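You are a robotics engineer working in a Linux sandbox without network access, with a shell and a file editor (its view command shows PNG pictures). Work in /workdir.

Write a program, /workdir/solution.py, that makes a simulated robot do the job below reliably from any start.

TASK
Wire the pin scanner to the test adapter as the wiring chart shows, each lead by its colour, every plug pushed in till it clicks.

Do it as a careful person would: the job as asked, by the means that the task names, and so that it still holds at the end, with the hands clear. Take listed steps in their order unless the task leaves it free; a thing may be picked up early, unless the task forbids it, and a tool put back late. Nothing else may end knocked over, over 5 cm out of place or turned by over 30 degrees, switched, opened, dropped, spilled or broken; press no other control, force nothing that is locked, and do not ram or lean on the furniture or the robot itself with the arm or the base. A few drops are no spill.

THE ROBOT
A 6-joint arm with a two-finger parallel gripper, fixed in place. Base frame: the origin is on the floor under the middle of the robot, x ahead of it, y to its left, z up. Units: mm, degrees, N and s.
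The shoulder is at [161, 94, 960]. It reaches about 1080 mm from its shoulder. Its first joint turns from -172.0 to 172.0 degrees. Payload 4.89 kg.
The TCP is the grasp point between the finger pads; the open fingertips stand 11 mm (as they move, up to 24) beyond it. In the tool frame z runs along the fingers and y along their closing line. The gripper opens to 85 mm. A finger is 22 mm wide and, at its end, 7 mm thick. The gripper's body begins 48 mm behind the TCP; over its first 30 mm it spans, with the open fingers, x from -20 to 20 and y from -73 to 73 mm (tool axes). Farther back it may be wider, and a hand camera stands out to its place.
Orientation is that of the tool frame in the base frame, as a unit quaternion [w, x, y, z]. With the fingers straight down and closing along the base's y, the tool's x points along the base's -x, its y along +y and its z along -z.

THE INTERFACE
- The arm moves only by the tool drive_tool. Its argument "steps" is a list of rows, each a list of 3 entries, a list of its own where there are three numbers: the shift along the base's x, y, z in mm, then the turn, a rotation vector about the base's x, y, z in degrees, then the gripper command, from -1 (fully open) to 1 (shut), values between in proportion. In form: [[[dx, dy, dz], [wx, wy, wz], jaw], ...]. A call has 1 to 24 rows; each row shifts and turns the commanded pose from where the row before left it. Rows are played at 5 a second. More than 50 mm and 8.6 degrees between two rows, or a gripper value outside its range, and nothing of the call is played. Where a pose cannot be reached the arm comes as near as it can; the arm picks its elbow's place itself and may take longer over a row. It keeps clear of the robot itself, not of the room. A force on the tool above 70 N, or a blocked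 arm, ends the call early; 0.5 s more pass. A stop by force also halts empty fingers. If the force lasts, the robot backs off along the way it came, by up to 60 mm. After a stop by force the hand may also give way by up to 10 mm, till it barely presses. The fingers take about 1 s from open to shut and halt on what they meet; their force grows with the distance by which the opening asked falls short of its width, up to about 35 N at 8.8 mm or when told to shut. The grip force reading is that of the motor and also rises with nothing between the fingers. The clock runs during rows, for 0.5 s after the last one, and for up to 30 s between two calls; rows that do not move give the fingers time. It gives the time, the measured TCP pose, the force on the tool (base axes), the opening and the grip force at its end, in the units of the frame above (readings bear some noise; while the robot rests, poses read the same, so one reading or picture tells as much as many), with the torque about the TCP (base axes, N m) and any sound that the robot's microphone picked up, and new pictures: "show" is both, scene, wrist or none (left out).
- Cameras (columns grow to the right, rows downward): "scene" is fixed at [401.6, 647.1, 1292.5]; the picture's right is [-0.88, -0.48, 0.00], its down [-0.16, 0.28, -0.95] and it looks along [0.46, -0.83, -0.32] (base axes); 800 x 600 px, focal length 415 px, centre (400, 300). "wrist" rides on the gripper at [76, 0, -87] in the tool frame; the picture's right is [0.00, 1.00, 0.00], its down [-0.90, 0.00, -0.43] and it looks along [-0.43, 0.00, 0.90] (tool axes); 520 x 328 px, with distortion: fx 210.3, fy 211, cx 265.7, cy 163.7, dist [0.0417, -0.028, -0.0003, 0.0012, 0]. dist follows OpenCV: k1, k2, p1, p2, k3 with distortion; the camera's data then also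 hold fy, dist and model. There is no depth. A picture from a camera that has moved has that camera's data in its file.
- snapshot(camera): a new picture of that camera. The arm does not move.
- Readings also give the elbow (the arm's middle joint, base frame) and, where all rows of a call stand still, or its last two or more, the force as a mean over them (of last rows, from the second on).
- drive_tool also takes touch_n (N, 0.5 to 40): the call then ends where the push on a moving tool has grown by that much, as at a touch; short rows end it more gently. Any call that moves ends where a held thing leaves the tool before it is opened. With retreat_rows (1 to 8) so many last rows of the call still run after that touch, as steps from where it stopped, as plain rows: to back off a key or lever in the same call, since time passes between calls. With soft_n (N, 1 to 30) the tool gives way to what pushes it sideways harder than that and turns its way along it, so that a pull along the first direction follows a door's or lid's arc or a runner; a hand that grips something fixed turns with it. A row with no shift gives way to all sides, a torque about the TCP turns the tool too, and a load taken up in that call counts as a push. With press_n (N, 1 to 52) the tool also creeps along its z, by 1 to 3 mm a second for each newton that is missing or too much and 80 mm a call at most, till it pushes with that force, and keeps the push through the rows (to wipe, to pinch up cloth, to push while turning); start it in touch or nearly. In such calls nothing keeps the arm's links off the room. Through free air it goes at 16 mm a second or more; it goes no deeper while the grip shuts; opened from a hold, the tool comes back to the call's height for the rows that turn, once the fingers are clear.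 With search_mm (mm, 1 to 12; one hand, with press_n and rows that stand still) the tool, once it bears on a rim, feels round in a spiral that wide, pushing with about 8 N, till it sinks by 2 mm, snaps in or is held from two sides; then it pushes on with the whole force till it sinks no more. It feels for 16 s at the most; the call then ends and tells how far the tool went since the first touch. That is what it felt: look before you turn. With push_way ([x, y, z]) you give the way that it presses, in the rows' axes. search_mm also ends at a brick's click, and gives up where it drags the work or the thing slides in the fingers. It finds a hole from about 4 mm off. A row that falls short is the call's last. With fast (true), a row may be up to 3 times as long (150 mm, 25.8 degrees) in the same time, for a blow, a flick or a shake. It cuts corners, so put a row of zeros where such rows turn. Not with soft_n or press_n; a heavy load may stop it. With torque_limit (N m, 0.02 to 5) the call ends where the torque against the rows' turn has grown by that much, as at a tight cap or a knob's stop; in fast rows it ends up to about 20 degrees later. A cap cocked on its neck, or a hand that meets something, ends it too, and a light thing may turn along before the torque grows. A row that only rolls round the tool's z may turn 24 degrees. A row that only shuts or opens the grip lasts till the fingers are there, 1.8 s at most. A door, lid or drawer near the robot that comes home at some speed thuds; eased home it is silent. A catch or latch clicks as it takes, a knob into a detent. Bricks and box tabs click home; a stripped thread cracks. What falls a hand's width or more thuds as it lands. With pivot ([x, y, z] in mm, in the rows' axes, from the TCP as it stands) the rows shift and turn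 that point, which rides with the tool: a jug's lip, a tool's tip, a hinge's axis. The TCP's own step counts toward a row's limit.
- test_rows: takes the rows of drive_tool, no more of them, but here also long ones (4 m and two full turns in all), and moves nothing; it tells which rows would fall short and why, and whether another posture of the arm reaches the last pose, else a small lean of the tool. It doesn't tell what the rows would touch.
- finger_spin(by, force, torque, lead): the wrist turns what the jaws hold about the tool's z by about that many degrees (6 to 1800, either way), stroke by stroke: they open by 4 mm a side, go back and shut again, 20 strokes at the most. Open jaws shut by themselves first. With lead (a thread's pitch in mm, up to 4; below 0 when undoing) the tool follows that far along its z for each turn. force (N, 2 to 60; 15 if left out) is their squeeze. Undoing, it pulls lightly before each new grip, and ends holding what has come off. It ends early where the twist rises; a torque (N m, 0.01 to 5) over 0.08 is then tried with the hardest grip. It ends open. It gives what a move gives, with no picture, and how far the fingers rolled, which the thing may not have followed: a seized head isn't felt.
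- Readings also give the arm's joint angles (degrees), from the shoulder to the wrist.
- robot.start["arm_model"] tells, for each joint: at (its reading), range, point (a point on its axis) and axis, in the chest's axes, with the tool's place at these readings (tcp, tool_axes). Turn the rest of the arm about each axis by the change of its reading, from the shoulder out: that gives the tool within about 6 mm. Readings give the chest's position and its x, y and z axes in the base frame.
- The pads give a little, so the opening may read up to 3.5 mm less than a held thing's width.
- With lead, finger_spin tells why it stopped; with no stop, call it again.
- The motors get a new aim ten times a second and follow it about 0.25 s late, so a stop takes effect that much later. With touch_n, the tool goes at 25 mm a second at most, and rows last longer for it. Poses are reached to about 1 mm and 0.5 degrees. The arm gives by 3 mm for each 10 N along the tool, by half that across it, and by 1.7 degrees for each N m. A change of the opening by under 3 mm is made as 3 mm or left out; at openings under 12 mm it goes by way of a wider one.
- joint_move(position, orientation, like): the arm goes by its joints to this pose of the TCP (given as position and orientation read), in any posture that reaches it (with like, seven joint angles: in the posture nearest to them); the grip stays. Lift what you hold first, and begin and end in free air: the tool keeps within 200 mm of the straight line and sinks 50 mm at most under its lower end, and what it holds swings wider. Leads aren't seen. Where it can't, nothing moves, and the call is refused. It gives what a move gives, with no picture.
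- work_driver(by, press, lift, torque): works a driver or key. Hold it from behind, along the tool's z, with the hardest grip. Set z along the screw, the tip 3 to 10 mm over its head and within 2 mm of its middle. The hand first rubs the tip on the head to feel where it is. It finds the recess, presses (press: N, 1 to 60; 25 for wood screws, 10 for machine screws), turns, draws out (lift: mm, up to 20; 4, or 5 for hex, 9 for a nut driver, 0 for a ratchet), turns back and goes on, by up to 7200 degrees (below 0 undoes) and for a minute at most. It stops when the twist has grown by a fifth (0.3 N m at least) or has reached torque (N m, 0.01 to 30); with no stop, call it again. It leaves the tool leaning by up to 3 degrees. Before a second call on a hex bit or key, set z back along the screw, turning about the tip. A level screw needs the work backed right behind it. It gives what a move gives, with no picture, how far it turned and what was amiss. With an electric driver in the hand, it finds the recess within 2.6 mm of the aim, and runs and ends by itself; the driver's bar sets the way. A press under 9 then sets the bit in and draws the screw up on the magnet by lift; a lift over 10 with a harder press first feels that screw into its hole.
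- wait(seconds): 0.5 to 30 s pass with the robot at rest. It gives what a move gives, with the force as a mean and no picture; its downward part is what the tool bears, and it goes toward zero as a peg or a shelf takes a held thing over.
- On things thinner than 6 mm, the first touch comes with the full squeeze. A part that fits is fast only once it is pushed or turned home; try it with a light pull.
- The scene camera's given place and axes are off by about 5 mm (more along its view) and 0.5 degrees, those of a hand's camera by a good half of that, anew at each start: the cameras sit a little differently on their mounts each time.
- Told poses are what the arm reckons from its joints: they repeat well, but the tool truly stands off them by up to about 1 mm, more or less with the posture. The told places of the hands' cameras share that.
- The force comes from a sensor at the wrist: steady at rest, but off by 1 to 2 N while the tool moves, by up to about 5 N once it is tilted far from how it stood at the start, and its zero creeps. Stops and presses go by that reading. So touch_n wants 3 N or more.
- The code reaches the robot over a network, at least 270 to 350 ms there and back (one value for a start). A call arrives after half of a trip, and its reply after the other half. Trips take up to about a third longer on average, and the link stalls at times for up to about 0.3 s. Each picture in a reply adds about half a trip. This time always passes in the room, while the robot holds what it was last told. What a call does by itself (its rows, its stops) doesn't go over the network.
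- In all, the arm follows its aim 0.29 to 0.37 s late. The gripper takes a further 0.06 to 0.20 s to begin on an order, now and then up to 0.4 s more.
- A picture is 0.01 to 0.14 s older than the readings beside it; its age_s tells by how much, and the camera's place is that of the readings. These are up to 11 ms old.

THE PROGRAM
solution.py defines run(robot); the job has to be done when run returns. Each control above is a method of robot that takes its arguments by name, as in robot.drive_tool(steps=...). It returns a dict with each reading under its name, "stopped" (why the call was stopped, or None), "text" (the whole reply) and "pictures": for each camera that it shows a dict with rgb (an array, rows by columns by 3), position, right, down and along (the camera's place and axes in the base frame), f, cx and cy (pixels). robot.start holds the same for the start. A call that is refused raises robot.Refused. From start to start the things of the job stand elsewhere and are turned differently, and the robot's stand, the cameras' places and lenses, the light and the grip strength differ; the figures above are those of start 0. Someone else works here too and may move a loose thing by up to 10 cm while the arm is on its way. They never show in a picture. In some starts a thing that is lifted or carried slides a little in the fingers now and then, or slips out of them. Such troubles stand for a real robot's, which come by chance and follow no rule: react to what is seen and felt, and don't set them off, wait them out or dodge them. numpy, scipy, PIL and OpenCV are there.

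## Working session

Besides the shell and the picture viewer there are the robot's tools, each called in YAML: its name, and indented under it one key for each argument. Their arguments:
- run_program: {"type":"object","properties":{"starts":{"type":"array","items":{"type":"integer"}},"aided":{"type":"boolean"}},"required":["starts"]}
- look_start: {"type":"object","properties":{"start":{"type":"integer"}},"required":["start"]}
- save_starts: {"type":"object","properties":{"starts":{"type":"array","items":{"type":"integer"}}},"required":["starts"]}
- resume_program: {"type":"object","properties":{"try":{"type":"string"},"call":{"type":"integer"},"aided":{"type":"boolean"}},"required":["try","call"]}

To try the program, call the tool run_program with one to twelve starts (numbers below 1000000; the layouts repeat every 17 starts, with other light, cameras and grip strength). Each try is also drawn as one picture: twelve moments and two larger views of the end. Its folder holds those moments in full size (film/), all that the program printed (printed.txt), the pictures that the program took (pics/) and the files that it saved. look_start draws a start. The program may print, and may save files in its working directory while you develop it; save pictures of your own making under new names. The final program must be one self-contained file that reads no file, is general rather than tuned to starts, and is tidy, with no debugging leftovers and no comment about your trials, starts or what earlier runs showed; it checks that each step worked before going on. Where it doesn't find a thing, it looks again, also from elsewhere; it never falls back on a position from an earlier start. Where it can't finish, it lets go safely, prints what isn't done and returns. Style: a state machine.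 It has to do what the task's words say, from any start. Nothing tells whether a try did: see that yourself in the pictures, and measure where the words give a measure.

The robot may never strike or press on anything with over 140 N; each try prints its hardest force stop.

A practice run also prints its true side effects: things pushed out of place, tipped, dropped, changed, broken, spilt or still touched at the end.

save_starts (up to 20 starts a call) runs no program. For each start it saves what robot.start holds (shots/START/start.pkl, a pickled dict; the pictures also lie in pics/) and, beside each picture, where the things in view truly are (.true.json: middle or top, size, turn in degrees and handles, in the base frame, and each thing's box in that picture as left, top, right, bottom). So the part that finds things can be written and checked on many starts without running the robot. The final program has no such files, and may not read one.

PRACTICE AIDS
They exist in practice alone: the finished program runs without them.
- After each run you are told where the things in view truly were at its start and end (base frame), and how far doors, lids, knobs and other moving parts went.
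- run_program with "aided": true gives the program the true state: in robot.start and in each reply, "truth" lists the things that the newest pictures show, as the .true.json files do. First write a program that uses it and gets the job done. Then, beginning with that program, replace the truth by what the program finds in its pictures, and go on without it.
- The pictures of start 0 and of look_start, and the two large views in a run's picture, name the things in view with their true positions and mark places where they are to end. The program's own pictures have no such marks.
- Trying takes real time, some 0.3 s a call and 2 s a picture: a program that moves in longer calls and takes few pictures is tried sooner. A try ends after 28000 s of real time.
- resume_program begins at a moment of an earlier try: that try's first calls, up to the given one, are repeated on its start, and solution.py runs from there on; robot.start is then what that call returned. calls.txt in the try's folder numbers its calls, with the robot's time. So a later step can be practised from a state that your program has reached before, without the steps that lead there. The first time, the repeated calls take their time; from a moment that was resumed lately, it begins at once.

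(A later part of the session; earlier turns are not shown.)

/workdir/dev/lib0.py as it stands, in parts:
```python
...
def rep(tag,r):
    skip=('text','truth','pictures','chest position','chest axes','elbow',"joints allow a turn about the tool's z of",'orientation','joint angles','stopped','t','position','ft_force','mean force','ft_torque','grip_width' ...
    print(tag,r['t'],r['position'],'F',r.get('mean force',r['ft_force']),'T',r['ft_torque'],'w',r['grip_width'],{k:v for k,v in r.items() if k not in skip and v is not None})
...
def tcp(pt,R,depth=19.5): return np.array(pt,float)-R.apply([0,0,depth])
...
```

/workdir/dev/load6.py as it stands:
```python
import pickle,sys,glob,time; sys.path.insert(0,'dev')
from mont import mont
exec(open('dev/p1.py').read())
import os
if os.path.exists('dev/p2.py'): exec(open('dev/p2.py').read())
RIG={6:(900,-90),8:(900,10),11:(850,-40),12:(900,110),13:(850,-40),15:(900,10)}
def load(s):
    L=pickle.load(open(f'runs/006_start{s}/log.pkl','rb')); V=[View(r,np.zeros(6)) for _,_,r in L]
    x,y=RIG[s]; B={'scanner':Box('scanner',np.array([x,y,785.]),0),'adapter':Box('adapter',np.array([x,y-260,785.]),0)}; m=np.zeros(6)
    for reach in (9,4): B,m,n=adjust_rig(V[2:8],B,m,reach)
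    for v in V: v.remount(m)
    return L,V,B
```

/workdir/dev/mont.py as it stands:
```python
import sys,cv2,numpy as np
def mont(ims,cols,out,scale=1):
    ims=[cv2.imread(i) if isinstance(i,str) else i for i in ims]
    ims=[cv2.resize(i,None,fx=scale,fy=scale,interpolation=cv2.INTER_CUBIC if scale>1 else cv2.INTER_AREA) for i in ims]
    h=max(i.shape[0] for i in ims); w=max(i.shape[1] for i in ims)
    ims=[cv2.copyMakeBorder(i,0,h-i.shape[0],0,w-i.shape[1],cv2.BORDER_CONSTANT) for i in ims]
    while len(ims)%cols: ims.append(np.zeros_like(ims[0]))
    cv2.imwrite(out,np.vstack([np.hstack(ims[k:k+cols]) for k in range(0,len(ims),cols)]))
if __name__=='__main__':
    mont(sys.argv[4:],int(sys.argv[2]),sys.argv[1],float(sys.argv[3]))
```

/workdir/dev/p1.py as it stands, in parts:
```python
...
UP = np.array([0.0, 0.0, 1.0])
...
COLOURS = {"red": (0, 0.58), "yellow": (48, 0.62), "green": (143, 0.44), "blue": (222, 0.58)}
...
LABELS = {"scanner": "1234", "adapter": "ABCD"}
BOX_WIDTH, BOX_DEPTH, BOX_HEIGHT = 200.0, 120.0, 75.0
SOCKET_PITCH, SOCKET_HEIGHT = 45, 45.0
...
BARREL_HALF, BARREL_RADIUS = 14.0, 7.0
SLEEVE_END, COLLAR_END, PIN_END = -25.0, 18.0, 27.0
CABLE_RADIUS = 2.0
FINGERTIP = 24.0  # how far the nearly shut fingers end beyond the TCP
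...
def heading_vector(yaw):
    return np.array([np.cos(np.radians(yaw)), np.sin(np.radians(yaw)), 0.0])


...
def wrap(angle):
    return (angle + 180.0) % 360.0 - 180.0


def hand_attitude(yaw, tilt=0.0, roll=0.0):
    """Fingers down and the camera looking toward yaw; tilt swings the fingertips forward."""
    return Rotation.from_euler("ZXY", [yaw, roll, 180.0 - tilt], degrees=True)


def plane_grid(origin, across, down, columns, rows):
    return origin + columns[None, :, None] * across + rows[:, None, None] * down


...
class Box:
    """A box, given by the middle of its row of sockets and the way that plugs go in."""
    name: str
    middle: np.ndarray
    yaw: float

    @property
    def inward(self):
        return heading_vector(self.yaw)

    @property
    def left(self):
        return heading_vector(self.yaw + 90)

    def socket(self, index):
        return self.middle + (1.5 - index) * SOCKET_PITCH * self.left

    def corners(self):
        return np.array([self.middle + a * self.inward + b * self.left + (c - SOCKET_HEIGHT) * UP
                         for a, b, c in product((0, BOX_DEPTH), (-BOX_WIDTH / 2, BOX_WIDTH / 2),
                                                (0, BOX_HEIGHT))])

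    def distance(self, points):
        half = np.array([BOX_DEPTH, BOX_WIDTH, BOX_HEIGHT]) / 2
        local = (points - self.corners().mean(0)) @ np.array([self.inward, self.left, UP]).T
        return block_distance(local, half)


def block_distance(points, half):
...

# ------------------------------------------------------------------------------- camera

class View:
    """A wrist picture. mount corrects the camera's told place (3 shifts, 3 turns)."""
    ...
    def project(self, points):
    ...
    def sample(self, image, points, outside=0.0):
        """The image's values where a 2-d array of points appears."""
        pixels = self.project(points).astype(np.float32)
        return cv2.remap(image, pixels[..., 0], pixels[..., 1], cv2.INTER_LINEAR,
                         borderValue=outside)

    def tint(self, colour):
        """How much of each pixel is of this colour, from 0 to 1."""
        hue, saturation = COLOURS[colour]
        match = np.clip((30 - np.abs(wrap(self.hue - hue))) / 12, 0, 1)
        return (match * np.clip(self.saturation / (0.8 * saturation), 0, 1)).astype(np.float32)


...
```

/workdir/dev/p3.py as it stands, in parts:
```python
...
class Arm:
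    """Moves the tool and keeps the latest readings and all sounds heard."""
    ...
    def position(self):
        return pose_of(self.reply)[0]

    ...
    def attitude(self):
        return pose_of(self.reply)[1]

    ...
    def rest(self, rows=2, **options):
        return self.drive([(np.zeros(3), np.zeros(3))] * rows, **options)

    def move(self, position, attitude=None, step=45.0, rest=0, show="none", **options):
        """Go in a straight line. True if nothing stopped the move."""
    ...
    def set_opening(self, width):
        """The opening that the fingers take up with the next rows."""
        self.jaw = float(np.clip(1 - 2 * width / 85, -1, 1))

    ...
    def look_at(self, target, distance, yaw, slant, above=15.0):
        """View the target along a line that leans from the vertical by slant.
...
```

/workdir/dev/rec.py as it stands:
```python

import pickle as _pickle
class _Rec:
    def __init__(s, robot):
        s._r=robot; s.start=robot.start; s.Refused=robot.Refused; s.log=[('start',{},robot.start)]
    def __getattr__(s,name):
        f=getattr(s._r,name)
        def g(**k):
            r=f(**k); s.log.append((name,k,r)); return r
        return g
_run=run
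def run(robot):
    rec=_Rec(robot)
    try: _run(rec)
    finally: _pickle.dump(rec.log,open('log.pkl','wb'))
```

View /workdir/v/a.png

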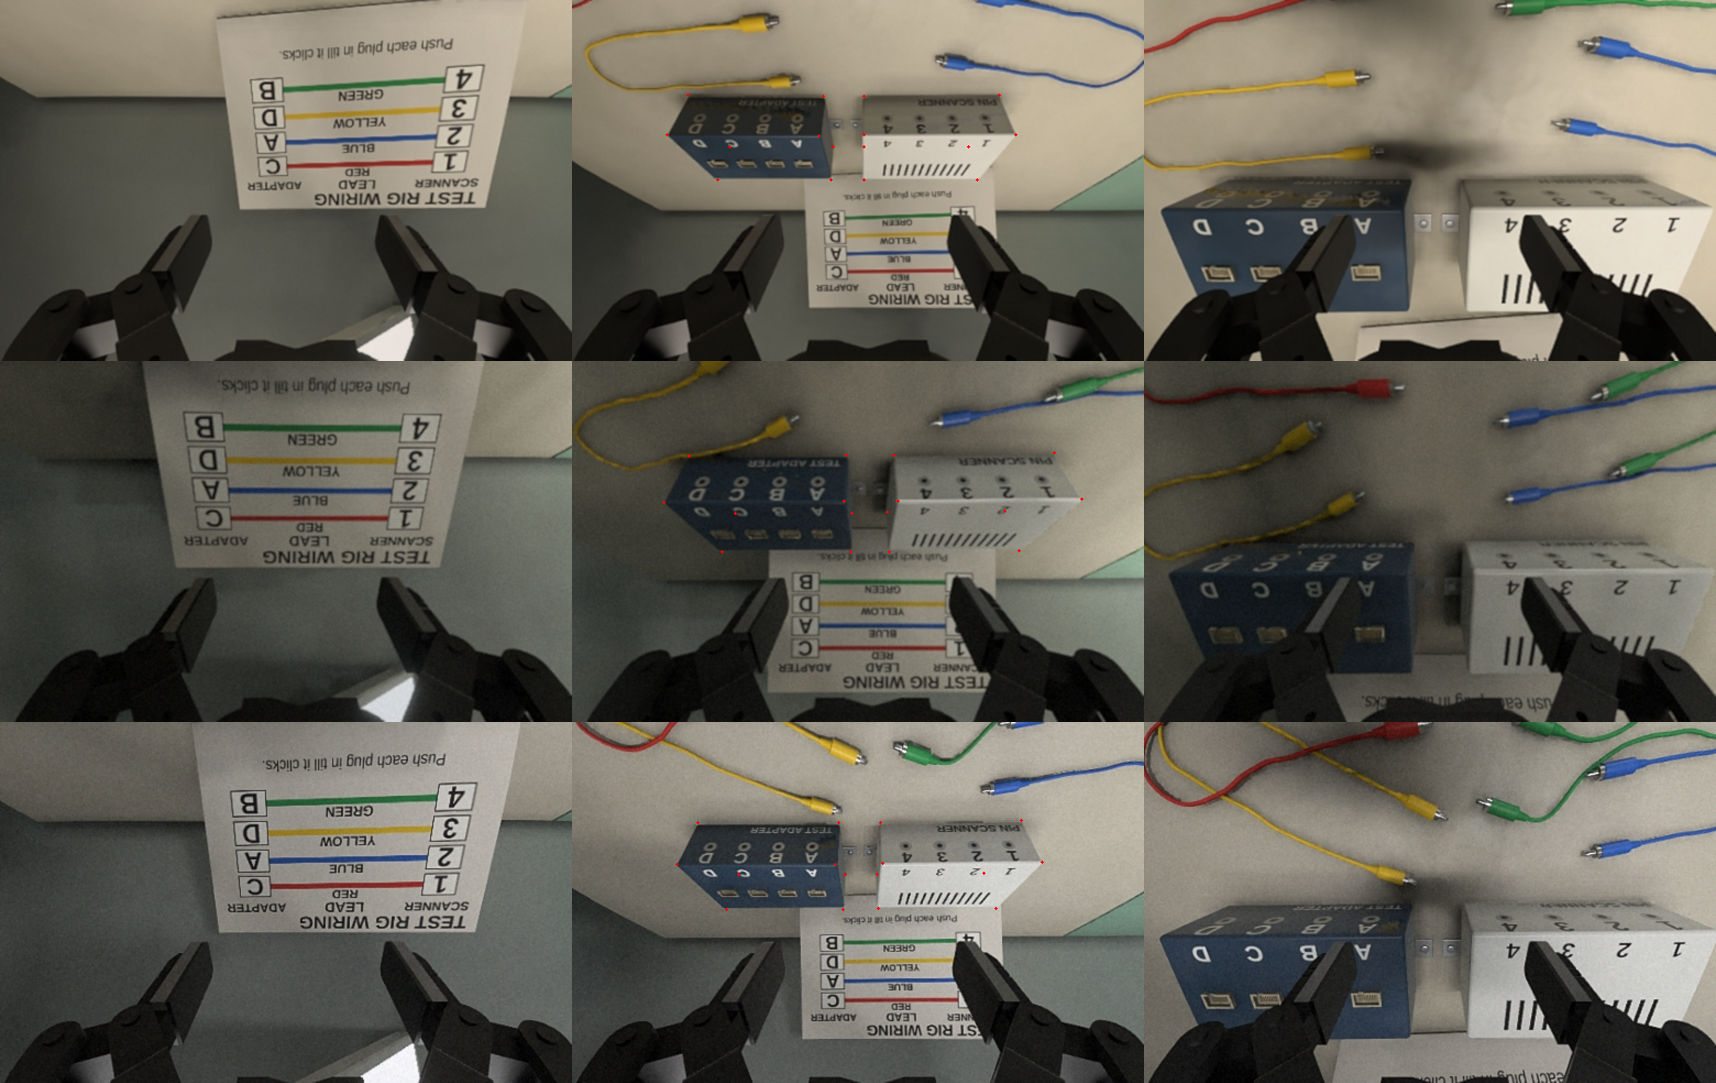

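```bash
cd /workdir && cat > dev/p2.py <<'EOF'
# -------------------------------------------------------------------------------- chart

def find_bars(view, colour):
    """Straight level bars of a colour, each as the rays to its left and its right end."""
    count, labels = cv2.connectedComponents((view.tint(colour) > 0.45).astype(np.uint8))
    bars = []
    for i in range(1, count):
        pixels = np.argwhere(labels == i)[:, ::-1].astype(float)
        if len(pixels) < 100:
            continue
        offsets = pixels - pixels.mean(0)
        long, short = np.linalg.svd(offsets, full_matrices=False)[2]
        along = offsets @ long
        if np.ptp(along) > 60 and np.ptp(along) > 10 * np.ptp(offsets @ short) and abs(long[0]) > 0.85:
            ends = view.rays([pixels.mean(0) + along.min() * long, pixels.mean(0) + along.max() * long])
            bars.append(ends if np.cross(ends[1], ends[0])[2] > 0 else ends[::-1])
    return bars


def find_chart_rows(view):
    """The chart's colour bars from top to bottom, as (colour, rays to the ends), or None."""
    best, rows = 0.15, None
    for bars in product(*(find_bars(view, colour) for colour in COLOURS)):
        ordered = sorted(zip(COLOURS, bars), key=lambda row: -row[1][:, 2].sum())
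        ends = np.array([bar for _, bar in ordered])
        unevenness = np.abs(np.diff(ends, 2, axis=0)).max() / np.linalg.norm(ends[0, 0] - ends[0, 1])
        if unevenness < best:
            best, rows = unevenness, ordered
    return rows


def glyph(ink):
    """The largest mark that is clear of the edges, scaled to a fixed size and unit norm."""
    count, labels, stats, _ = cv2.connectedComponentsWithStats((ink > 0.5).astype(np.uint8))
    marks = [(area, x, y, w, h) for x, y, w, h, area in stats[1:]
             if w < 0.95 * ink.shape[1] and 0.35 * len(ink) < h < 0.95 * len(ink) and w > 0.3 * h]
    if not marks:
        return np.zeros(24 * 24)
    _, x, y, w, h = max(marks)
    patch = cv2.GaussianBlur(cv2.resize(ink[y:y + h, x:x + w], (24, 24)), (0, 0), 1.2).ravel()
    return (patch - patch.mean()) / (np.linalg.norm(patch - patch.mean()) + 1e-6)


def printed_glyph(character):
    ink = np.zeros((100, 100), np.float32)
    cv2.putText(ink, character, (20, 78), cv2.FONT_HERSHEY_SIMPLEX, 2.6, 1.0, 9)
    if character == "1":
        cv2.line(ink, (33, 78), (63, 78), 1.0, 9)
    return glyph(ink)


def read_chart(view, rows):
    """For each colour, the index of its socket on each box; None if a label is unclear."""
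    rays = np.concatenate([bar for _, bar in rows]) @ view.axes.T
    sheet = np.array([[end, row] for row in range(4) for end in (0.0, 1.0)])
    warp = cv2.findHomography(sheet, rays[:, :2] / rays[:, 2:])[0]
    wiring = {colour: {} for colour, _ in rows}
    for name, middle in (("scanner", -0.105), ("adapter", 1.105)):
        marks = []
        for row in range(4):
            cell = plane_grid(np.array([middle, row, 1.0]), np.eye(3)[0], np.eye(3)[1],
                              np.linspace(-0.09, 0.09, 48), np.linspace(-0.38, 0.38, 48))
            grey = view.sample(view.grey, view.centre + 100 * cell @ warp.T @ view.axes)
            dark, paper = np.percentile(grey, (3, 80))
            marks.append(glyph(np.clip((paper - grey) / (paper - dark + 1), 0, 1).astype(np.float32)))
        likeness = np.array(marks) @ np.array([printed_glyph(c) for c in LABELS[name]]).T
        for row, index in zip(*linear_sum_assignment(-likeness)):
            if likeness[row, index] < max(0.5, likeness[row].max()):
                return None
            wiring[rows[row][0]][name] = int(index)
    return wiring


# ------------------------------------------------------------------------- hand's shape

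def fingertip(opening):
    """How far the fingers end beyond the TCP; they swing on links 57 mm long."""
    return FINGERTIP - 57.0 + np.sqrt(57.0 ** 2 - (opening / 2 - 5.5) ** 2)


def hand_parts(opening):
    """Convex parts of one half of the hand: outline in the tool's (y, z), half depth in x."""
    y, z = opening / 2, fingertip(opening)

    def link(a, b, radius):
        angles = np.radians(np.arange(0, 360, 30))
        circle = radius * np.c_[np.cos(angles), np.sin(angles)]
        return cv2.convexHull(np.r_[circle + a, circle + b].astype(np.float32))[:, 0]

    knuckle, elbow = (y + 7.5, z - 44.5), (y + 25.5, z - 51)
    crank = (np.interp(opening, (0, 40, 85), (55.5, 61, 62)), np.interp(opening, (0, 85), (-64, -88)))
    return [(np.array([(y, z), (y + 7, z), (y + 7, z - 38), (y, z - 38)]), 11.0),
            (np.array([(y + 7, z - 6), (y + 14, z - 24), (y + 14, z - 42), (y + 7, z - 42)]), 8.0),
            (link(knuckle, elbow, 6.5), 13.5),
            (link(elbow, crank, 6.0), 13.5),
            (link(knuckle, (13, -78), 6.0), 19.5),
            (np.array([(0, -62), (40, -62), (45, -140), (0, -140)]), 38.0)]


def hand_shadow(view):
    """The pixels that the hand hides."""
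    hidden = np.zeros(view.grey.shape, np.uint8)
    for (outline, half), side in product(hand_parts(view.opening), (-1, 1)):
        corners = [(x, side * y, z) for y, z in outline for x in (-half, half) if z > -100]
        fill_hull(hidden, view.project(view.tcp + view.attitude.apply(corners)))
    return hidden


def fill_hull(mask, pixels):
    cv2.fillConvexPoly(mask, cv2.convexHull(np.round(pixels).astype(np.int32)), 1)


# -------------------------------------------------------------------------------- leads

@dataclass
class Plug:
    colour: str
    centre: np.ndarray  # the middle of the barrel
    yaw: float  # where the pin points
    pitch: float = 0.0
    misfit: float = 0.0

    @property
    def axis(self):
        pitch = np.radians(self.pitch)
        return np.cos(pitch) * heading_vector(self.yaw) + np.sin(pitch) * UP

    def ring(self, along, radius):
        side = heading_vector(self.yaw + 90)
        angles = np.radians(np.arange(0, 360, 15))[:, None]
        return self.centre + along * self.axis + radius * (
            np.cos(angles) * side + np.sin(angles) * np.cross(self.axis, side))

    def outline_distance(self, view, pixels):
        """Signed distance of pixels from the outline of the plug's coloured parts."""
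        parts = (((BARREL_HALF, BARREL_RADIUS - 0.2), (-BARREL_HALF, BARREL_RADIUS - 0.2)),
                 ((-BARREL_HALF, 4.5), (SLEEVE_END, 2.7)),
                 ((SLEEVE_END, CABLE_RADIUS), (SLEEVE_END - 14, CABLE_RADIUS)))
        distances = []
        for front, back in parts:
            rim = view.project(np.r_[self.ring(*front), self.ring(*back)])
            hull = rim[cv2.convexHull(rim.astype(np.float32), returnPoints=False)[:, 0]]
            edges = np.roll(hull, -1, 0) - hull
            normals = edges[:, ::-1] * [1, -1] / (np.linalg.norm(edges, axis=1)[:, None] + 1e-9)
            distances.append((pixels @ normals.T - (hull * normals).sum(1)).max(1))
        return np.min(distances, 0)


class LeadView:
    """A view split into the leads' colours, with the pixels where no loose lead can be seen."""

    def __init__(self, view, boxes=(), seated=()):
        self.view = view
        hidden = hand_shadow(view)
        for box in boxes:
            fill_hull(hidden, view.project(box.edges()))
        for plug in seated:
            fill_hull(hidden, view.project(np.r_[plug.ring(COLLAR_END, 8), plug.ring(-18, 8)]))
        self.visible = 1 - cv2.dilate(hidden, np.ones((5, 5), np.uint8)).astype(np.float32)
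        self.tints = {colour: view.tint(colour) * self.visible for colour in COLOURS}


def fit_plug(guess, scenes, spread):
    """Fit a plug's outline to the views; spread is the doubt in (x, y, z, yaw, pitch)."""
    patches = []
    for scene in scenes:
        zone = np.zeros(scene.visible.shape, np.uint8)
        fill_hull(zone, scene.view.project(np.r_[guess.ring(21, 12), guess.ring(-19, 12),
                                                 guess.ring(-31, 5)]))
        others = sum(tint for colour, tint in scene.tints.items() if colour != guess.colour)
        covered = cv2.dilate((others > 0.3).astype(np.uint8), np.ones((3, 3), np.uint8))
        rows, cols = np.nonzero(zone * scene.visible * (1 - covered))
        ends = guess.centre + np.array([[[-20.0], [0.0], [16.0]]]) * guess.axis
        if len(rows) > 60 and scene.view.sample(scene.visible, ends).mean() > 0.6:
            patches.append((scene.view, np.c_[cols, rows].astype(float),
                            scene.tints[guess.colour][rows, cols]))
    if not patches:
        return None

    def posed(x):
        return Plug(guess.colour, guess.centre + x[:3], wrap(guess.yaw + x[3]), guess.pitch + x[4])

    def cover(x):
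        return np.concatenate([0.5 - 0.5 * np.tanh(posed(x).outline_distance(view, pixels) - x[5])
                               for view, pixels, _ in patches])

    seen = np.concatenate([tint for _, _, tint in patches])
    x = least_squares(lambda x: np.r_[(cover(x) - seen) / 0.5, x[:5] / spread, x[5] / 0.4],
                      np.zeros(6), method="lm", ftol=1e-4, max_nfev=140).x
    plug, drawn = posed(x), cover(x)
    plug.misfit = float(np.sum((drawn - seen) ** 2) / (drawn.sum() + 1))
    return plug


def plug_candidates(scene, colour, height):
    """Places and headings where a view shows something like a barrel lying at this height."""
    view = scene.view
    reach = 1.25 * (view.centre[2] - height)
    steps = np.arange(-reach, reach)
    origin = np.array([*view.centre[:2], height])
    flat = view.sample(scene.tints[colour], plane_grid(origin, np.eye(3)[1], np.eye(3)[0], steps, steps))
    mass = cv2.GaussianBlur(flat, (0, 0), 6)
    spots = np.argwhere((mass > 0.42) & (mass < 0.93) & (mass == ndimage.maximum_filter(mass, 15)))

    inside = [(a, b) for a in range(-12, 13, 4) for b in (-4.5, 0, 4.5)]
    tail = [(a, 0) for a in range(-36, -16, 3)]
    outside = ([(a, b) for a in range(-12, 13, 6) for b in (-12, 12)]
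               + [(a, b) for a in (21, 24, 27) for b in (-3, 0, 3)]
               + [(a, b) for a in (-26, -30, -34) for b in (-7, 7)])
    probes = np.array(inside + tail + outside, float)
    weights = np.concatenate([np.full(len(group), share / len(group))
                              for group, share in ((inside, 0.7), (tail, 0.3), (outside, -1.0))])
    trials = np.array(list(product(range(0, 360, 8), range(-9, 10, 3), (-2, 0, 2))), float)
    turn = np.exp(1j * np.radians(trials[:, 0]))
    shift = turn * (trials[:, 1] + 1j * trials[:, 2])
    pattern = shift[:, None] + turn[:, None] * (probes[:, 0] + 1j * probes[:, 1])
    found = []
    for row, col in spots:
        scores = ndimage.map_coordinates(flat, [row + pattern.real, col + pattern.imag], order=1) @ weights
        best = np.argmax(scores)
        if scores[best] > 0.45:
            offset = [steps[row] + shift[best].real, steps[col] + shift[best].imag, 0]
            rank = scores[best] - 0.3 * np.linalg.norm(offset) / reach
            found.append((rank, Plug(colour, origin + offset, wrap(trials[best, 0]))))
    return found


def find_plugs(scenes, colour, table):
    """The loose plugs of a colour that the views show, the clearest first."""
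    guesses = [found for scene in scenes for found in plug_candidates(scene, colour, table + BARREL_RADIUS)]
    plugs = []
    for _, guess in sorted(guesses, key=lambda found: -found[0])[:12]:
        if all(np.linalg.norm(guess.centre - plug.centre) > 12 for plug in plugs):
            plug = fit_plug(guess, scenes, np.array([10, 10, 1.5, 15, 4]))
            if plug and plug.misfit < 0.3 and all(
                    np.linalg.norm(plug.centre - other.centre) > 12 for other in plugs):
                plugs.append(plug)
    return sorted(plugs, key=lambda plug: plug.misfit)


def trace_lead(scenes, colour, table):
    """Points along the middle of a lead, with heights from where the views agree."""
    ridges, gaps = [], []
    for scene in scenes:
        mask = (scene.tints[colour] > 0.35).astype(np.uint8)
        count, labels, stats, _ = cv2.connectedComponentsWithStats(mask)
        depth = cv2.distanceTransform(mask, cv2.DIST_L2, 5)
        widest = 16 * scene.view.lens[0, 0] / (scene.view.centre[2] - table)
        slender = (stats[:, cv2.CC_STAT_AREA] > 25) & (ndimage.maximum(depth, labels, range(count)) < widest)
        ridge = (mask > 0) & slender[labels] & (depth > ndimage.maximum_filter(depth, 3) - 0.45)
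        ridges.append(np.argwhere(ridge)[:, ::-1])
        gaps.append(cv2.distanceTransform(1 - ridge.astype(np.uint8), cv2.DIST_L2, 5))
    heights = np.arange(CABLE_RADIUS, 64, 1.5)
    points = [np.zeros((0, 3))]
    for scene, ridge in zip(scenes, ridges):
        if not len(ridge):
            continue
        rays = scene.view.rays(ridge)
        rays = rays[rays[:, 2] < -0.55]
        if not len(rays):
            continue
        ranges = (table + heights[None, :] - scene.view.centre[2]) / rays[:, 2:]
        trial = scene.view.centre + ranges[..., None] * rays[:, None, :]
        cost = np.tile(0.04 * heights, (len(rays), 1))
        witnesses = np.zeros_like(cost)
        for other, gap in zip(scenes, gaps):
            if other is not scene:
                sees = other.view.sample(other.visible, trial) > 0.99
                miss = other.view.sample(gap, trial)
                cost += np.where(sees, np.clip(miss, 0.5, 6), 2.0)
                witnesses += sees * np.where(miss < 3, 1, -1)
        best = (np.arange(len(rays)), cost.argmin(1))
        points.append(trial[best][witnesses[best] >= 0])
    points = np.concatenate(points)
    return points[np.unique(np.round(points / 1.5), axis=0, return_index=True)[1]]


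EOF
python3 - <<'EOF'
s=open('/workdir/dev/p1.py').read()
a=s.index("    def corners(self):"); b=s.index("# ------------------------------------------------------------------------------- camera")
s=s[:a]+'''    @property
    def axes(self):
        return np.array([self.inward, self.left, UP])

    @property
    def centre(self):
        return self.middle + np.array([BOX_DEPTH / 2, 0, BOX_HEIGHT / 2 - SOCKET_HEIGHT]) @ self.axes

    def edges(self):
        """Points along the box's edges."""
        cube = np.array(list(product(np.linspace(-0.5, 0.5, 7), repeat=3)))
        cube = cube[(np.abs(cube) == 0.5).sum(1) >= 2]
        return self.centre + (cube * [BOX_DEPTH, BOX_WIDTH, BOX_HEIGHT]) @ self.axes

    def distance(self, points):
        """Signed distance of points from the box."""
        excess = np.abs((points - self.centre) @ self.axes.T)
        excess -= np.array([BOX_DEPTH, BOX_WIDTH, BOX_HEIGHT]) / 2
        return np.linalg.norm(np.maximum(excess, 0), axis=-1) + np.minimum(excess.max(-1), 0)


'''+s[b:]
open('/workdir/dev/p1.py','w').write(s)
EOF
cat > dev/t5.py <<'EOF'
exec(open('dev/load6.py').read())
ims=[]
BGR={'red':(0,0,255),'yellow':(0,200,220),'green':(0,160,0),'blue':(255,0,0)}
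for s in RIG:
    L,V,B=load(s)
    rows=find_chart_rows(V[8]); print(s,read_chart(V[8],rows))
    table=np.mean([b.middle[2] for b in B.values()])-45
    sc=[LeadView(v,B.values()) for v in V[9:12]]
    T=[t for r in L[9:12] for t in r[2]['truth']]
    t0=time.time(); out=''
    top=np.full((328,1040,3),255,np.uint8); M=B['scanner'].middle-[0,130,0]
    for c in COLOURS:
        for p in find_plugs(sc,c,table):
            e=min((p.centre+p.axis-t['centre'] for t in T if t['name']==c+' plug'),key=np.linalg.norm)
            out+=f' {c[0]}{e.round(1)}p{p.pitch:.0f}m{p.misfit:.2f}'
        for q in trace_lead(sc,c,table):
            cv2.circle(top,(int(520+q[1]-M[1]),int(320+q[0]-M[0])),1,BGR[c] if q[2]-table<9 else (0,0,0),-1)
    print(out,round(time.time()-t0,1))
    if s in(12,15,8):
        im=V[10].rgb[:,:,::-1].astype(np.uint8).copy(); im[cv2.Canny((sc[1].visible*255).astype(np.uint8),50,100)>0]=(255,0,255)
        ims.append(np.hstack([top,im]))
L=pickle.load(open('runs/003_start0/log.pkl','rb')); row=[]
for i in (0,1,-1):
    v=View(L[i],np.zeros(6)); im=np.clip(v.rgb[:,:,::-1]*1.5,0,255).astype(np.uint8).copy(); im[cv2.Canny(hand_shadow(v)*255,50,100)>0]=(255,0,255); row.append(im)
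mont(ims+[np.hstack(row)],1,'v/a.png')
EOF
python3 dev/t5.py
```

```text
6 {'red': {'scanner': 0, 'adapter': 2}, 'blue': {'scanner': 1, 'adapter': 0}, 'yellow': {'scanner': 2, 'adapter': 3}, 'green': {'scanner': 3, 'adapter': 1}}
 r[ 0.7 -1.4  3.4]p11m0.04 y[-1.2 -1.6  4.4]p10m0.04 y[ 0.2 -0.8  3.8]p10m0.04 y[  13.2 -111.4   -1.7]p10m0.25 g[0.1 2.2 4.7]p12m0.04 b[0.9 1.4 3.1]p9m0.04 b[-0.5  2.2  4.8]p15m0.04 4.5
8 {'red': {'scanner': 0, 'adapter': 2}, 'blue': {'scanner': 1, 'adapter': 0}, 'yellow': {'scanner': 2, 'adapter': 3}, 'green': {'scanner': 3, 'adapter': 1}}
 r[ 0.3 -0.6  2.3]p8m0.04 r[-0.4 -0.9  2.5]p10m0.04 y[0.9 0.1 0.5]p4m0.03 y[1.6 0.1 0.2]p5m0.04 y[ 109.1 -156.4   -2.4]p1m0.25 g[ 0.9  1.5 -1.1]p-3m0.01 g[1.2 2.3 2. ]p8m0.04 b[-0.8  1.9  2.5]p6m0.02 b[-0.2  2.2  2.1]p7m0.03 5.4
11 {'red': {'scanner': 0, 'adapter': 2}, 'blue': {'scanner': 1, 'adapter': 0}, 'yellow': {'scanner': 2, 'adapter': 3}, 'green': {'scanner': 3, 'adapter': 1}}
 r[-2.4 -2.7  2.6]p11m0.02 r[-1.5 -2.2  3.5]p-8m0.05 y[-0.7 -1.1 -0.2]p5m0.02 y[-0.7 -1.5 -0.7]p5m0.03 y[ -51.4 -147.4   -0.9]p8m0.07 y[ -48.  -135.4   -2.8]p8m0.17 y[ -46.7 -136.2   -4.1]p4m0.18 g[-0.1  1.   0.9]p5m0.03 g[0.6 1.2 1.9]p11m0.04 b[-1.5 -0.2  3.5]p12m0.03 b[0.1 0.  3.4]p13m0.04 4.4
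12 {'red': {'scanner': 0, 'adapter': 2}, 'blue': {'scanner': 1, 'adapter': 0}, 'yellow': {'scanner': 2, 'adapter': 3}, 'green': {'scanner': 3, 'adapter': 1}}
 r[ 1.7 -2.   2.9]p14m0.04 r[ 0.4 -1.1  1.5]p9m0.04 y[ 0.8 -2.1  1. ]p9m0.06 y[ 1.  -1.5  0.1]p7m0.06 y[ 37.6 -90.2   0.1]p9m0.10 y[ 27.2 -62.9  -6.6]p-9m0.30 g[-1.8  1.   5. ]p14m0.03 g[-0.   1.4  4.9]p15m0.04 b[-1.5  1.6  2.9]p11m0.04 b[-0.8  2.3  2.8]p12m0.04 4.5
13 {'red': {'scanner': 0, 'adapter': 2}, 'blue': {'scanner': 1, 'adapter': 0}, 'yellow': {'scanner': 2, 'adapter': 3}, 'green': {'scanner': 3, 'adapter': 1}}
 r[ 1.8 -2.6 -1. ]p8m0.03 r[ 1.6 -0.8  0.9]p8m0.05 y[ 0.1 -2.1  1.9]p9m0.03 y[-0.4 -1.5  1. ]p8m0.03 y[ -15.  -167.1   -4.6]p14m0.28 g[ 0.3  0.5 -0.7]p-1m0.01 g[-0.1  1.1  4.1]p12m0.03 b[-0.4  1.1  2. ]p8m0.04 b[0.2 1.1 2. ]p9m0.04 7.0
15 {'red': {'scanner': 0, 'adapter': 2}, 'blue': {'scanner': 1, 'adapter': 0}, 'yellow': {'scanner': 2, 'adapter': 3}, 'green': {'scanner': 3, 'adapter': 1}}
 r[0.6 0.  0.5]p9m0.04 r[ 1.4 -0.9  1.1]p5m0.04 y[-0.1 -0.1 -0.5]p4m0.03 y[-0.4 -0.1 -0.2]p5m0.03 g[0.7 2.3 1.1]p9m0.06 g[0.4 2.4 1.2]p8m0.06 b[-0.9  2.1  2.4]p16m0.03 b[-0.3  1.7  2.2]p12m0.04 6.3
```

View /workdir/v/a.png

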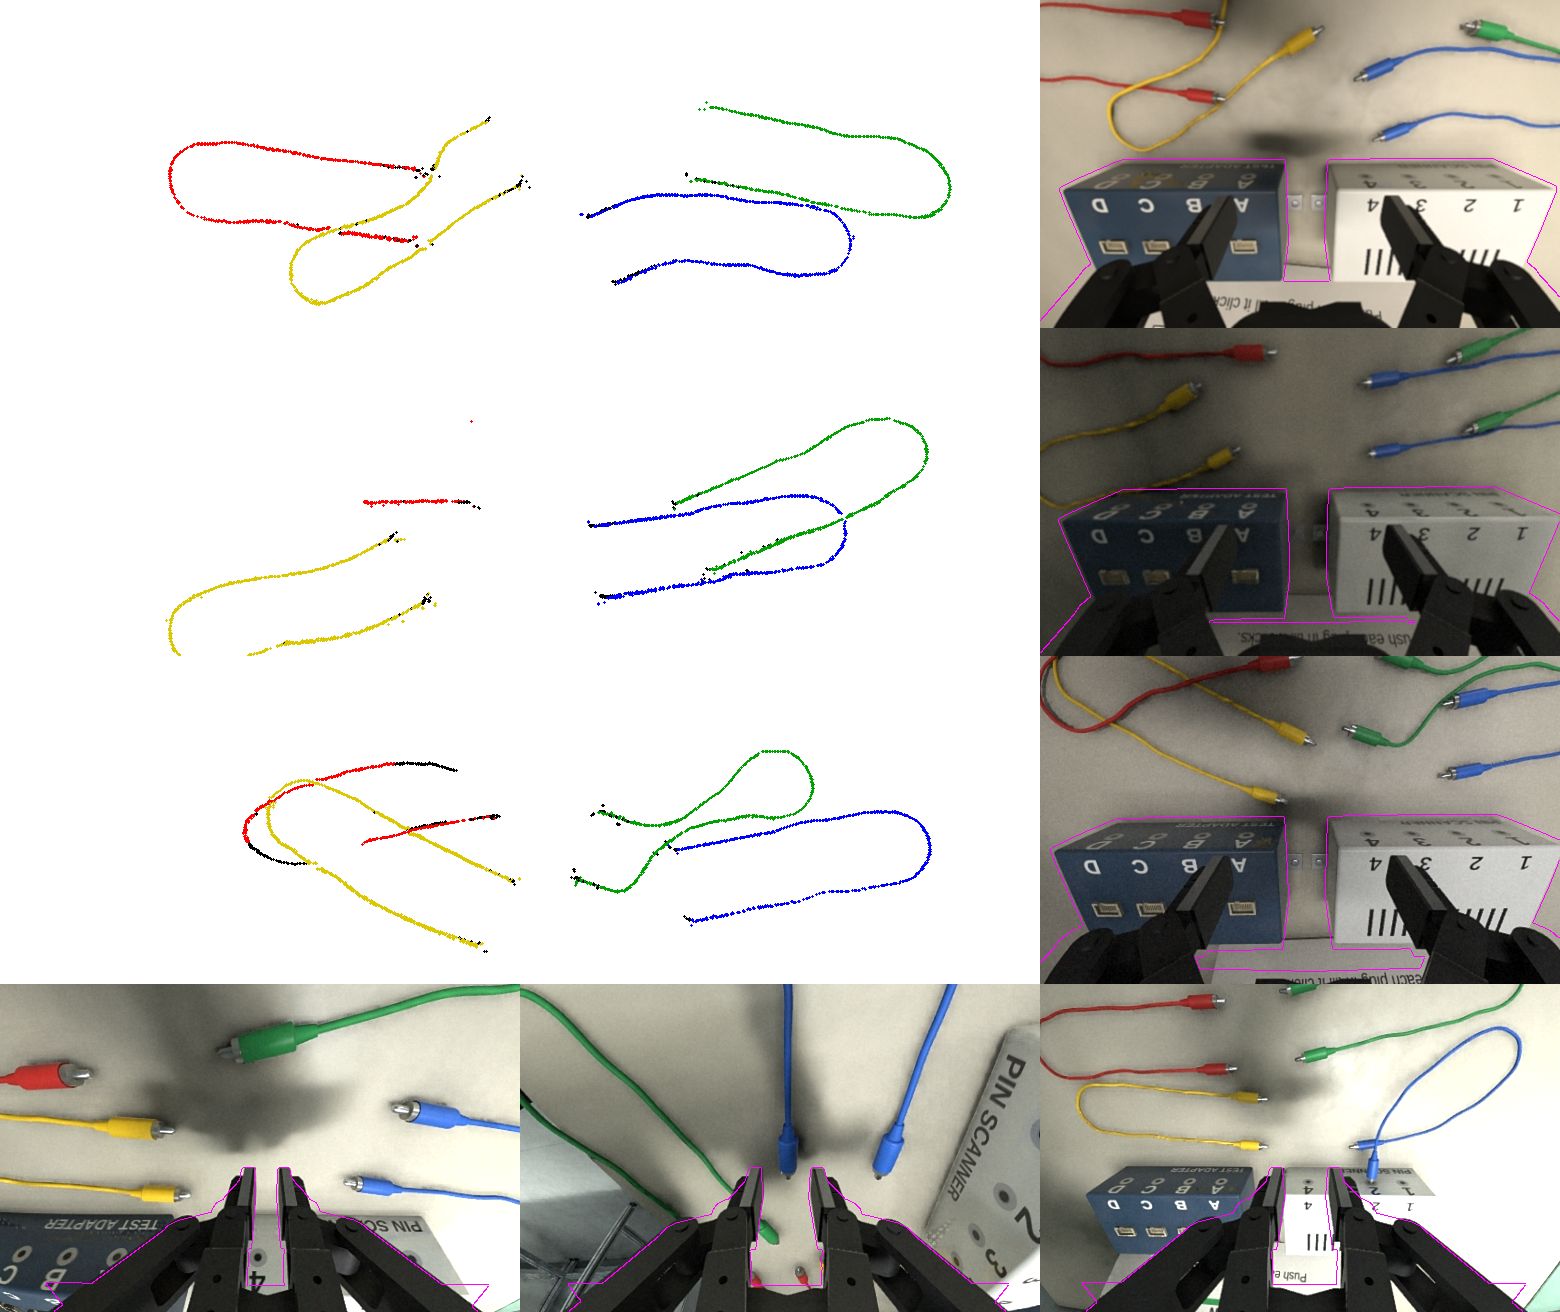

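```bash
cd /workdir && python3 - <<'EOF'
s=open('/workdir/dev/p2.py').read()
a=s.index("    def outline_distance"); b=s.index("class LeadView")
s=s[:a]+'''    def outline_distance(self, view, pixels):
        """Signed distance of pixels from the outline of the plug's coloured parts."""
        def part(front, back):
            rim = view.project(np.r_[self.ring(*front), self.ring(*back)])
            hull = rim[cv2.convexHull(rim.astype(np.float32), returnPoints=False)[:, 0]]
            edges = np.roll(hull, -1, 0) - hull
            normals = edges[:, ::-1] * [1, -1] / (np.linalg.norm(edges, axis=1)[:, None] + 1e-9)
            return (pixels @ normals.T - (hull * normals).sum(1)).max(1)

        distance = np.min([part((BARREL_HALF, BARREL_RADIUS - 0.2), (-BARREL_HALF, BARREL_RADIUS - 0.2)),
                           part((-BARREL_HALF, 4.5), (SLEEVE_END, 2.7)),
                           part((SLEEVE_END, CABLE_RADIUS), (SLEEVE_END - 14, CABLE_RADIUS))], 0)
        if (view.centre - self.centre) @ self.axis > BARREL_HALF + 10:
            distance = np.maximum(distance, -part((COLLAR_END, 5.8), (BARREL_HALF, 5.8)))
        return distance


'''+s[b:]
s=s.replace('''            patches.append((scene.view, np.c_[cols, rows].astype(float),
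                            scene.tints[guess.colour][rows, cols]))''','''            tint = scene.tints[guess.colour][rows, cols]
            full = max(0.95 * np.percentile(tint, 88), 0.75)
            patches.append((scene.view, np.c_[cols, rows].astype(float), np.minimum(tint / full, 1)))''')
s=s.replace("outline_distance(view, pixels) - x[5])","outline_distance(view, pixels) - 0.7 * np.tanh(x[5]))")
s=s.replace("(cover(x) - seen) / 0.5,","(cover(x) - seen) / 0.8,")
open('/workdir/dev/p2.py','w').write(s)
s=open('/workdir/dev/p1.py').read()
s=s.replace('''"""How much of each pixel is of this colour, from 0 to 1."""''','''"""How strongly each pixel shows this colour; a lead's own pixels reach 1 or more."""''')
s=s.replace("match * np.clip(self.saturation / (0.8 * saturation), 0, 1))","match * self.saturation / (0.8 * saturation))")
open('/workdir/dev/p1.py','w').write(s)
EOF
python3 dev/t5.py | grep -v scanner; cat > dev/t6.py <<'EOF'
exec(open('dev/load6.py').read())
ims=[]
for s in (12,15):
    L,V,B=load(s); v=V[11]
    ims+=[v.rgb[:200,:,::-1].astype(np.uint8)]+[cv2.applyColorMap((np.clip(v.tint(c)[:200],0,1)*255).astype(np.uint8),cv2.COLORMAP_JET) for c in('red','yellow')]
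mont(ims,3,'v/a.png')
EOF
python3 dev/t6.py
```

```text
 y[ 10.9 -73.9  -6.4]p-9m0.26 y[  13.3 -222.4   -1. ]p4m0.26 y[ 10.2 -73.3  -6.1]p-6m0.28 y[  17.7 -200.5    0.3]p9m0.28 y[ 11.  -90.4  -7.5]p-16m0.28 y[  11.4 -136.6   -0.7]p4m0.29 g[-0.2  0.8  0.3]p1m0.02 11.1
 r[ 0.2  0.5 -0.9]p-1m0.01 r[ 0.6  0.2 -1.1]p0m0.01 y[ 108.6 -154.2   -1.7]p1m0.24 y[ 102.  -119.6   -0.7]p7m0.26 5.4
 r[-0.2 -0.7 -1.1]p-3m0.01 y[ -51.2 -146.1   -1.3]p7m0.07 y[ -47.6 -139.3   -2.3]p7m0.17 g[-0.1 -0.6 -1.1]p1m0.01 6.1
 r[ 0.1  0.1 -1.2]p0m0.02 r[ 0.3 -0.5 -1.4]p-0m0.03 y[ 37.1 -89.4  -0.9]p7m0.11 y[  49.8 -179.9   -0.8]p8m0.26 y[ 121.7 -177.5   -0.8]p6m0.28 y[  32.9 -104.9   -1.2]p9m0.28 y[  38.6 -131.3   -3.1]p6m0.29 y[ 24.8 -50.3  -5.9]p-11m0.29 y[ 27.1 -59.9  -7.4]p-11m0.29 g[ 0.5  0.6 -0.3]p1m0.01 b[-0.2  0.6 -0.2]p1m0.02 b[-0.6  1.2 -0.5]p1m0.02 11.7
 r[ 0.8  0.1 -1.3]p1m0.02 r[  55.2 -169.9   -1. ]p4m0.30 y[ -16.  -168.6   -3.9]p-1m0.24 y[ -20.8 -203.5   -0.9]p6m0.26 y[ -15.3 -138.9   -6.6]p-14m0.28 7.2
 r[ 0.2  1.1 -1.8]p1m0.01 r[ 0.3  0.4 -1.4]p-1m0.02 g[-0.1  1.7 -1.2]p2m0.02 16.8
```

View /workdir/v/a.png

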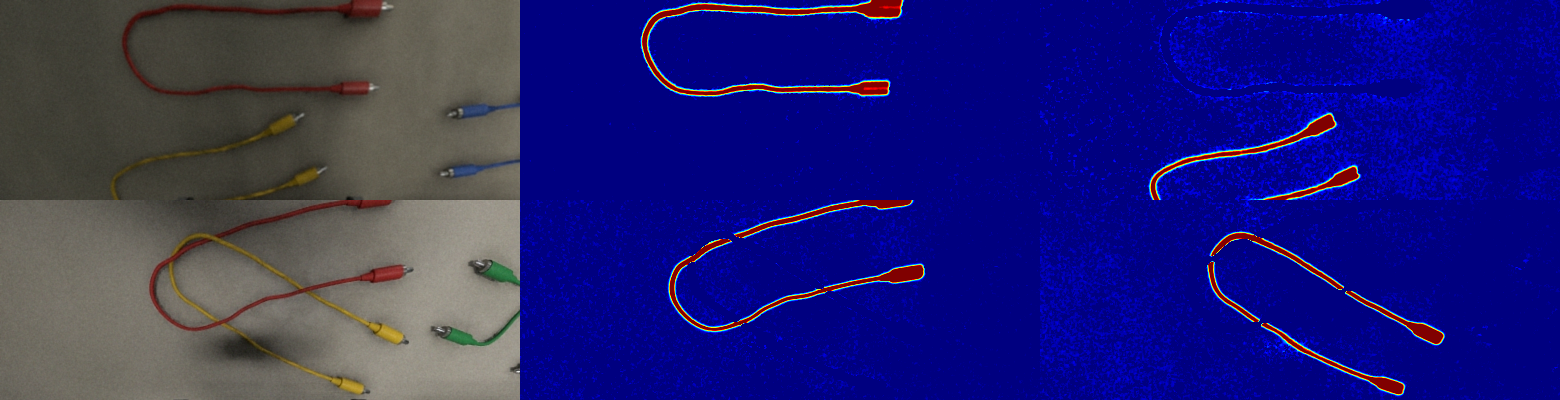

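```bash
cd /workdir && python3 - <<'EOF'
s=open('/workdir/dev/p2.py').read()
s=s.replace('''        self.visible = 1 - cv2''','''        hidden[[0, -1]] = hidden[:, [0, -1]] = 1
        self.visible = 1 - cv2''')
s=s.replace('''    flat = view.sample(scene.tints[colour], plane_grid(''','''    solid = np.clip((scene.tints[colour] - 0.4) / 0.4, 0, 1)
    flat = view.sample(solid, plane_grid(''')
s=s.replace('''    patches = []
    for scene in scenes:
        zone''','''    patches, obscured = [], []
    for scene in scenes:
        zone''')
s=s.replace('''np.minimum(tint / full, 1)))
''','''np.minimum(tint / full, 1)))
            obscured.append(covered[zone > 0].mean())
''')
s=s.replace("/ (drawn.sum() + 1))","/ (drawn.sum() + 1) + 0.2 * np.mean(obscured))")
s=s.replace("plug.misfit < 0.3","plug.misfit < 0.2")
open('/workdir/dev/p2.py','w').write(s)
EOF
python3 dev/t5.py | grep -v scanner
cat dev/p1.py dev/p2.py dev/p3.py > solution.py; sed -n '/^def rep/,$p' dev/lib0.py >> solution.py; cat >> solution.py <<'EOF'
def run(robot):
    a=Arm(robot); a.mount=np.array([-0.88,1.33,-2.54,0.32,0.1,-0.05]); a.set_opening(22)
    sc=[LeadView(a.look_at(np.array([794,-46+d,740.]),205,0,0,20)) for d in (-40,40)]
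    p=min(find_plugs(sc,'blue',739.3),key=lambda p:p.centre[0]); print(p)
    for roll in (0,-10,-18):
        R=hand_attitude(90,0,roll)
        low=18*np.sin(np.radians(abs(roll)))+2
        a.move(np.array([828,-172,740+low+30])-R.apply([0,0,24]),R)
        a.move(np.array([828,-172,740+low])-R.apply([0,0,24]),R,touch_n=5)
        a.move(a.position+[60,0,0],step=3,touch_n=4)
        print('roll',roll,'tip',(a.position+R.apply([0,0,24])).round(1),R.apply([0,0,1]).round(2))
        a.move(a.position+[-15,0,30])
    a.move(a.position+[0,0,60])
    R=hand_attitude(p.yaw,10); G=tcp(p.centre,R,19)
    a.move(G+[0,0,90],R)
    a.move(G+[0,0,20],R,rest=1,show='wrist')
    a.move(G+[0,0,-3],R,step=2,touch_n=4); rep('touch',a.reply); print(G)
    a.jaw=1; a.rest(3,show='wrist'); rep('shut',a.reply); z0=a.position[2]
    a.move(G+[0,0,80],step=20)
    R=hand_attitude(0,10); S=np.array([899.9,10.4+22.5,784.3]); P=tcp(S+[-27,0,0],R,19); P[2]=z0+38
    a.move(P+[-40,0,20],R,rest=1,show='wrist')
    a.move(P+[-8,0,0],R,rest=1,show='wrist'); rep('pre',a.reply); plugs(a.reply,'blue')
    a.move(P+[-3,1.5,-2.5],R,rest=1,show='wrist'); rep('pre',a.reply)
    a.rest(10,press_n=20,search_mm=5,push_way=[1,0,0],show='wrist'); rep('search',a.reply); plugs(a.reply,'blue')
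    a.set_opening(22); a.rest(3,show='wrist'); rep('open',a.reply); plugs(a.reply,'blue')
    a.move(P+[9-29,0,0],R,rest=1)
    a.jaw=1; a.rest(3,show='wrist'); rep('shut',a.reply)
    for i in range(6):
        a.move(a.position+[2,0,0],rest=2); rep('push',a.reply)
    a.rest(1,show='wrist'); plugs(a.reply,'blue')
    a.set_opening(22); a.rest(3,show='wrist'); rep('open',a.reply); plugs(a.reply,'blue')
EOF
cat dev/rec.py >> solution.py
```

```text
 r[-0.1 -0.3 -0.2]p1m0.01 y[0.3 0.2 0.3]p-0m0.02 y[ 0.1 -0.5  0.6]p-0m0.02 g[-0.2  0.7  0.2]p1m0.02 b[0.4 0.  0.8]p1m0.01 b[-0.1  0.7  0.9]p-0m0.02 2.6
 r[ 0.6  0.2 -1.1]p0m0.04 r[ 0.2  0.5 -0.9]p-1m0.05 y[ 0.6  0.6 -0.5]p2m0.02 y[ 0.9  1.  -1. ]p2m0.02 g[ 0.9  1.2 -1.1]p0m0.01 g[ 0.4  0.6 -0. ]p0m0.02 b[0.7 1.  0.4]p0m0.01 b[ 0.7  0.9 -0. ]p0m0.02 3.8
 r[-0.8 -2.5 -2.2]p-1m0.08 r[-0.2 -0.7 -1.1]p-3m0.08 y[-0.3 -0.4 -1.3]p2m0.01 y[-0.2 -1.  -1.5]p3m0.02 g[ 0.1 -0.2 -0.7]p0m0.01 g[-0.  -0.6 -1.1]p0m0.01 b[ 0.2 -0.9 -0.7]p-0m0.02 b[-0.1 -1.2 -0.5]p0m0.02 3.5
 r[ 0.1  0.1 -1.2]p0m0.02 r[ 0.4 -0.6 -1.5]p-1m0.03 y[-0.1 -0.3 -1.4]p0m0.03 y[ 0.2 -0.6 -1.2]p-0m0.04 y[ 37.4 -90.   -1.1]p7m0.12 g[ 0.3  0.7 -0. ]p2m0.04 g[ 0.5  0.6 -0.5]p2m0.05 b[-0.2  0.6 -0.2]p1m0.02 b[-0.6  1.2 -0.5]p1m0.02 5.0
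 r[ 0.7  0.3 -0.9]p0m0.01 r[  5.2 -15.8  -0.9]p4m0.08 y[ 0.3 -0.8 -0.8]p-0m0.02 y[ 0.6 -0.3 -0.9]p2m0.03 g[ 0.2  0.6 -0.8]p-0m0.01 g[ 0.1  0.4 -1.5]p1m0.01 b[-0.3 -0.1 -0.7]p1m0.02 b[-0.  -0.2 -0.8]p1m0.02 2.1
 r[ 0.2  1.1 -1.7]p1m0.01 r[ 0.6  0.  -1.2]p-3m0.02 y[ 0.3  0.5 -1.5]p2m0.02 y[ 0.4  0.7 -1.4]p3m0.02 g[-0.3  1.6 -0.7]p0m0.01 g[ 0.   1.  -1.3]p2m0.03 b[ 0.5  1.2 -1.3]p1m0.02 b[-0.1  0.7 -1.5]p1m0.04 2.8
```

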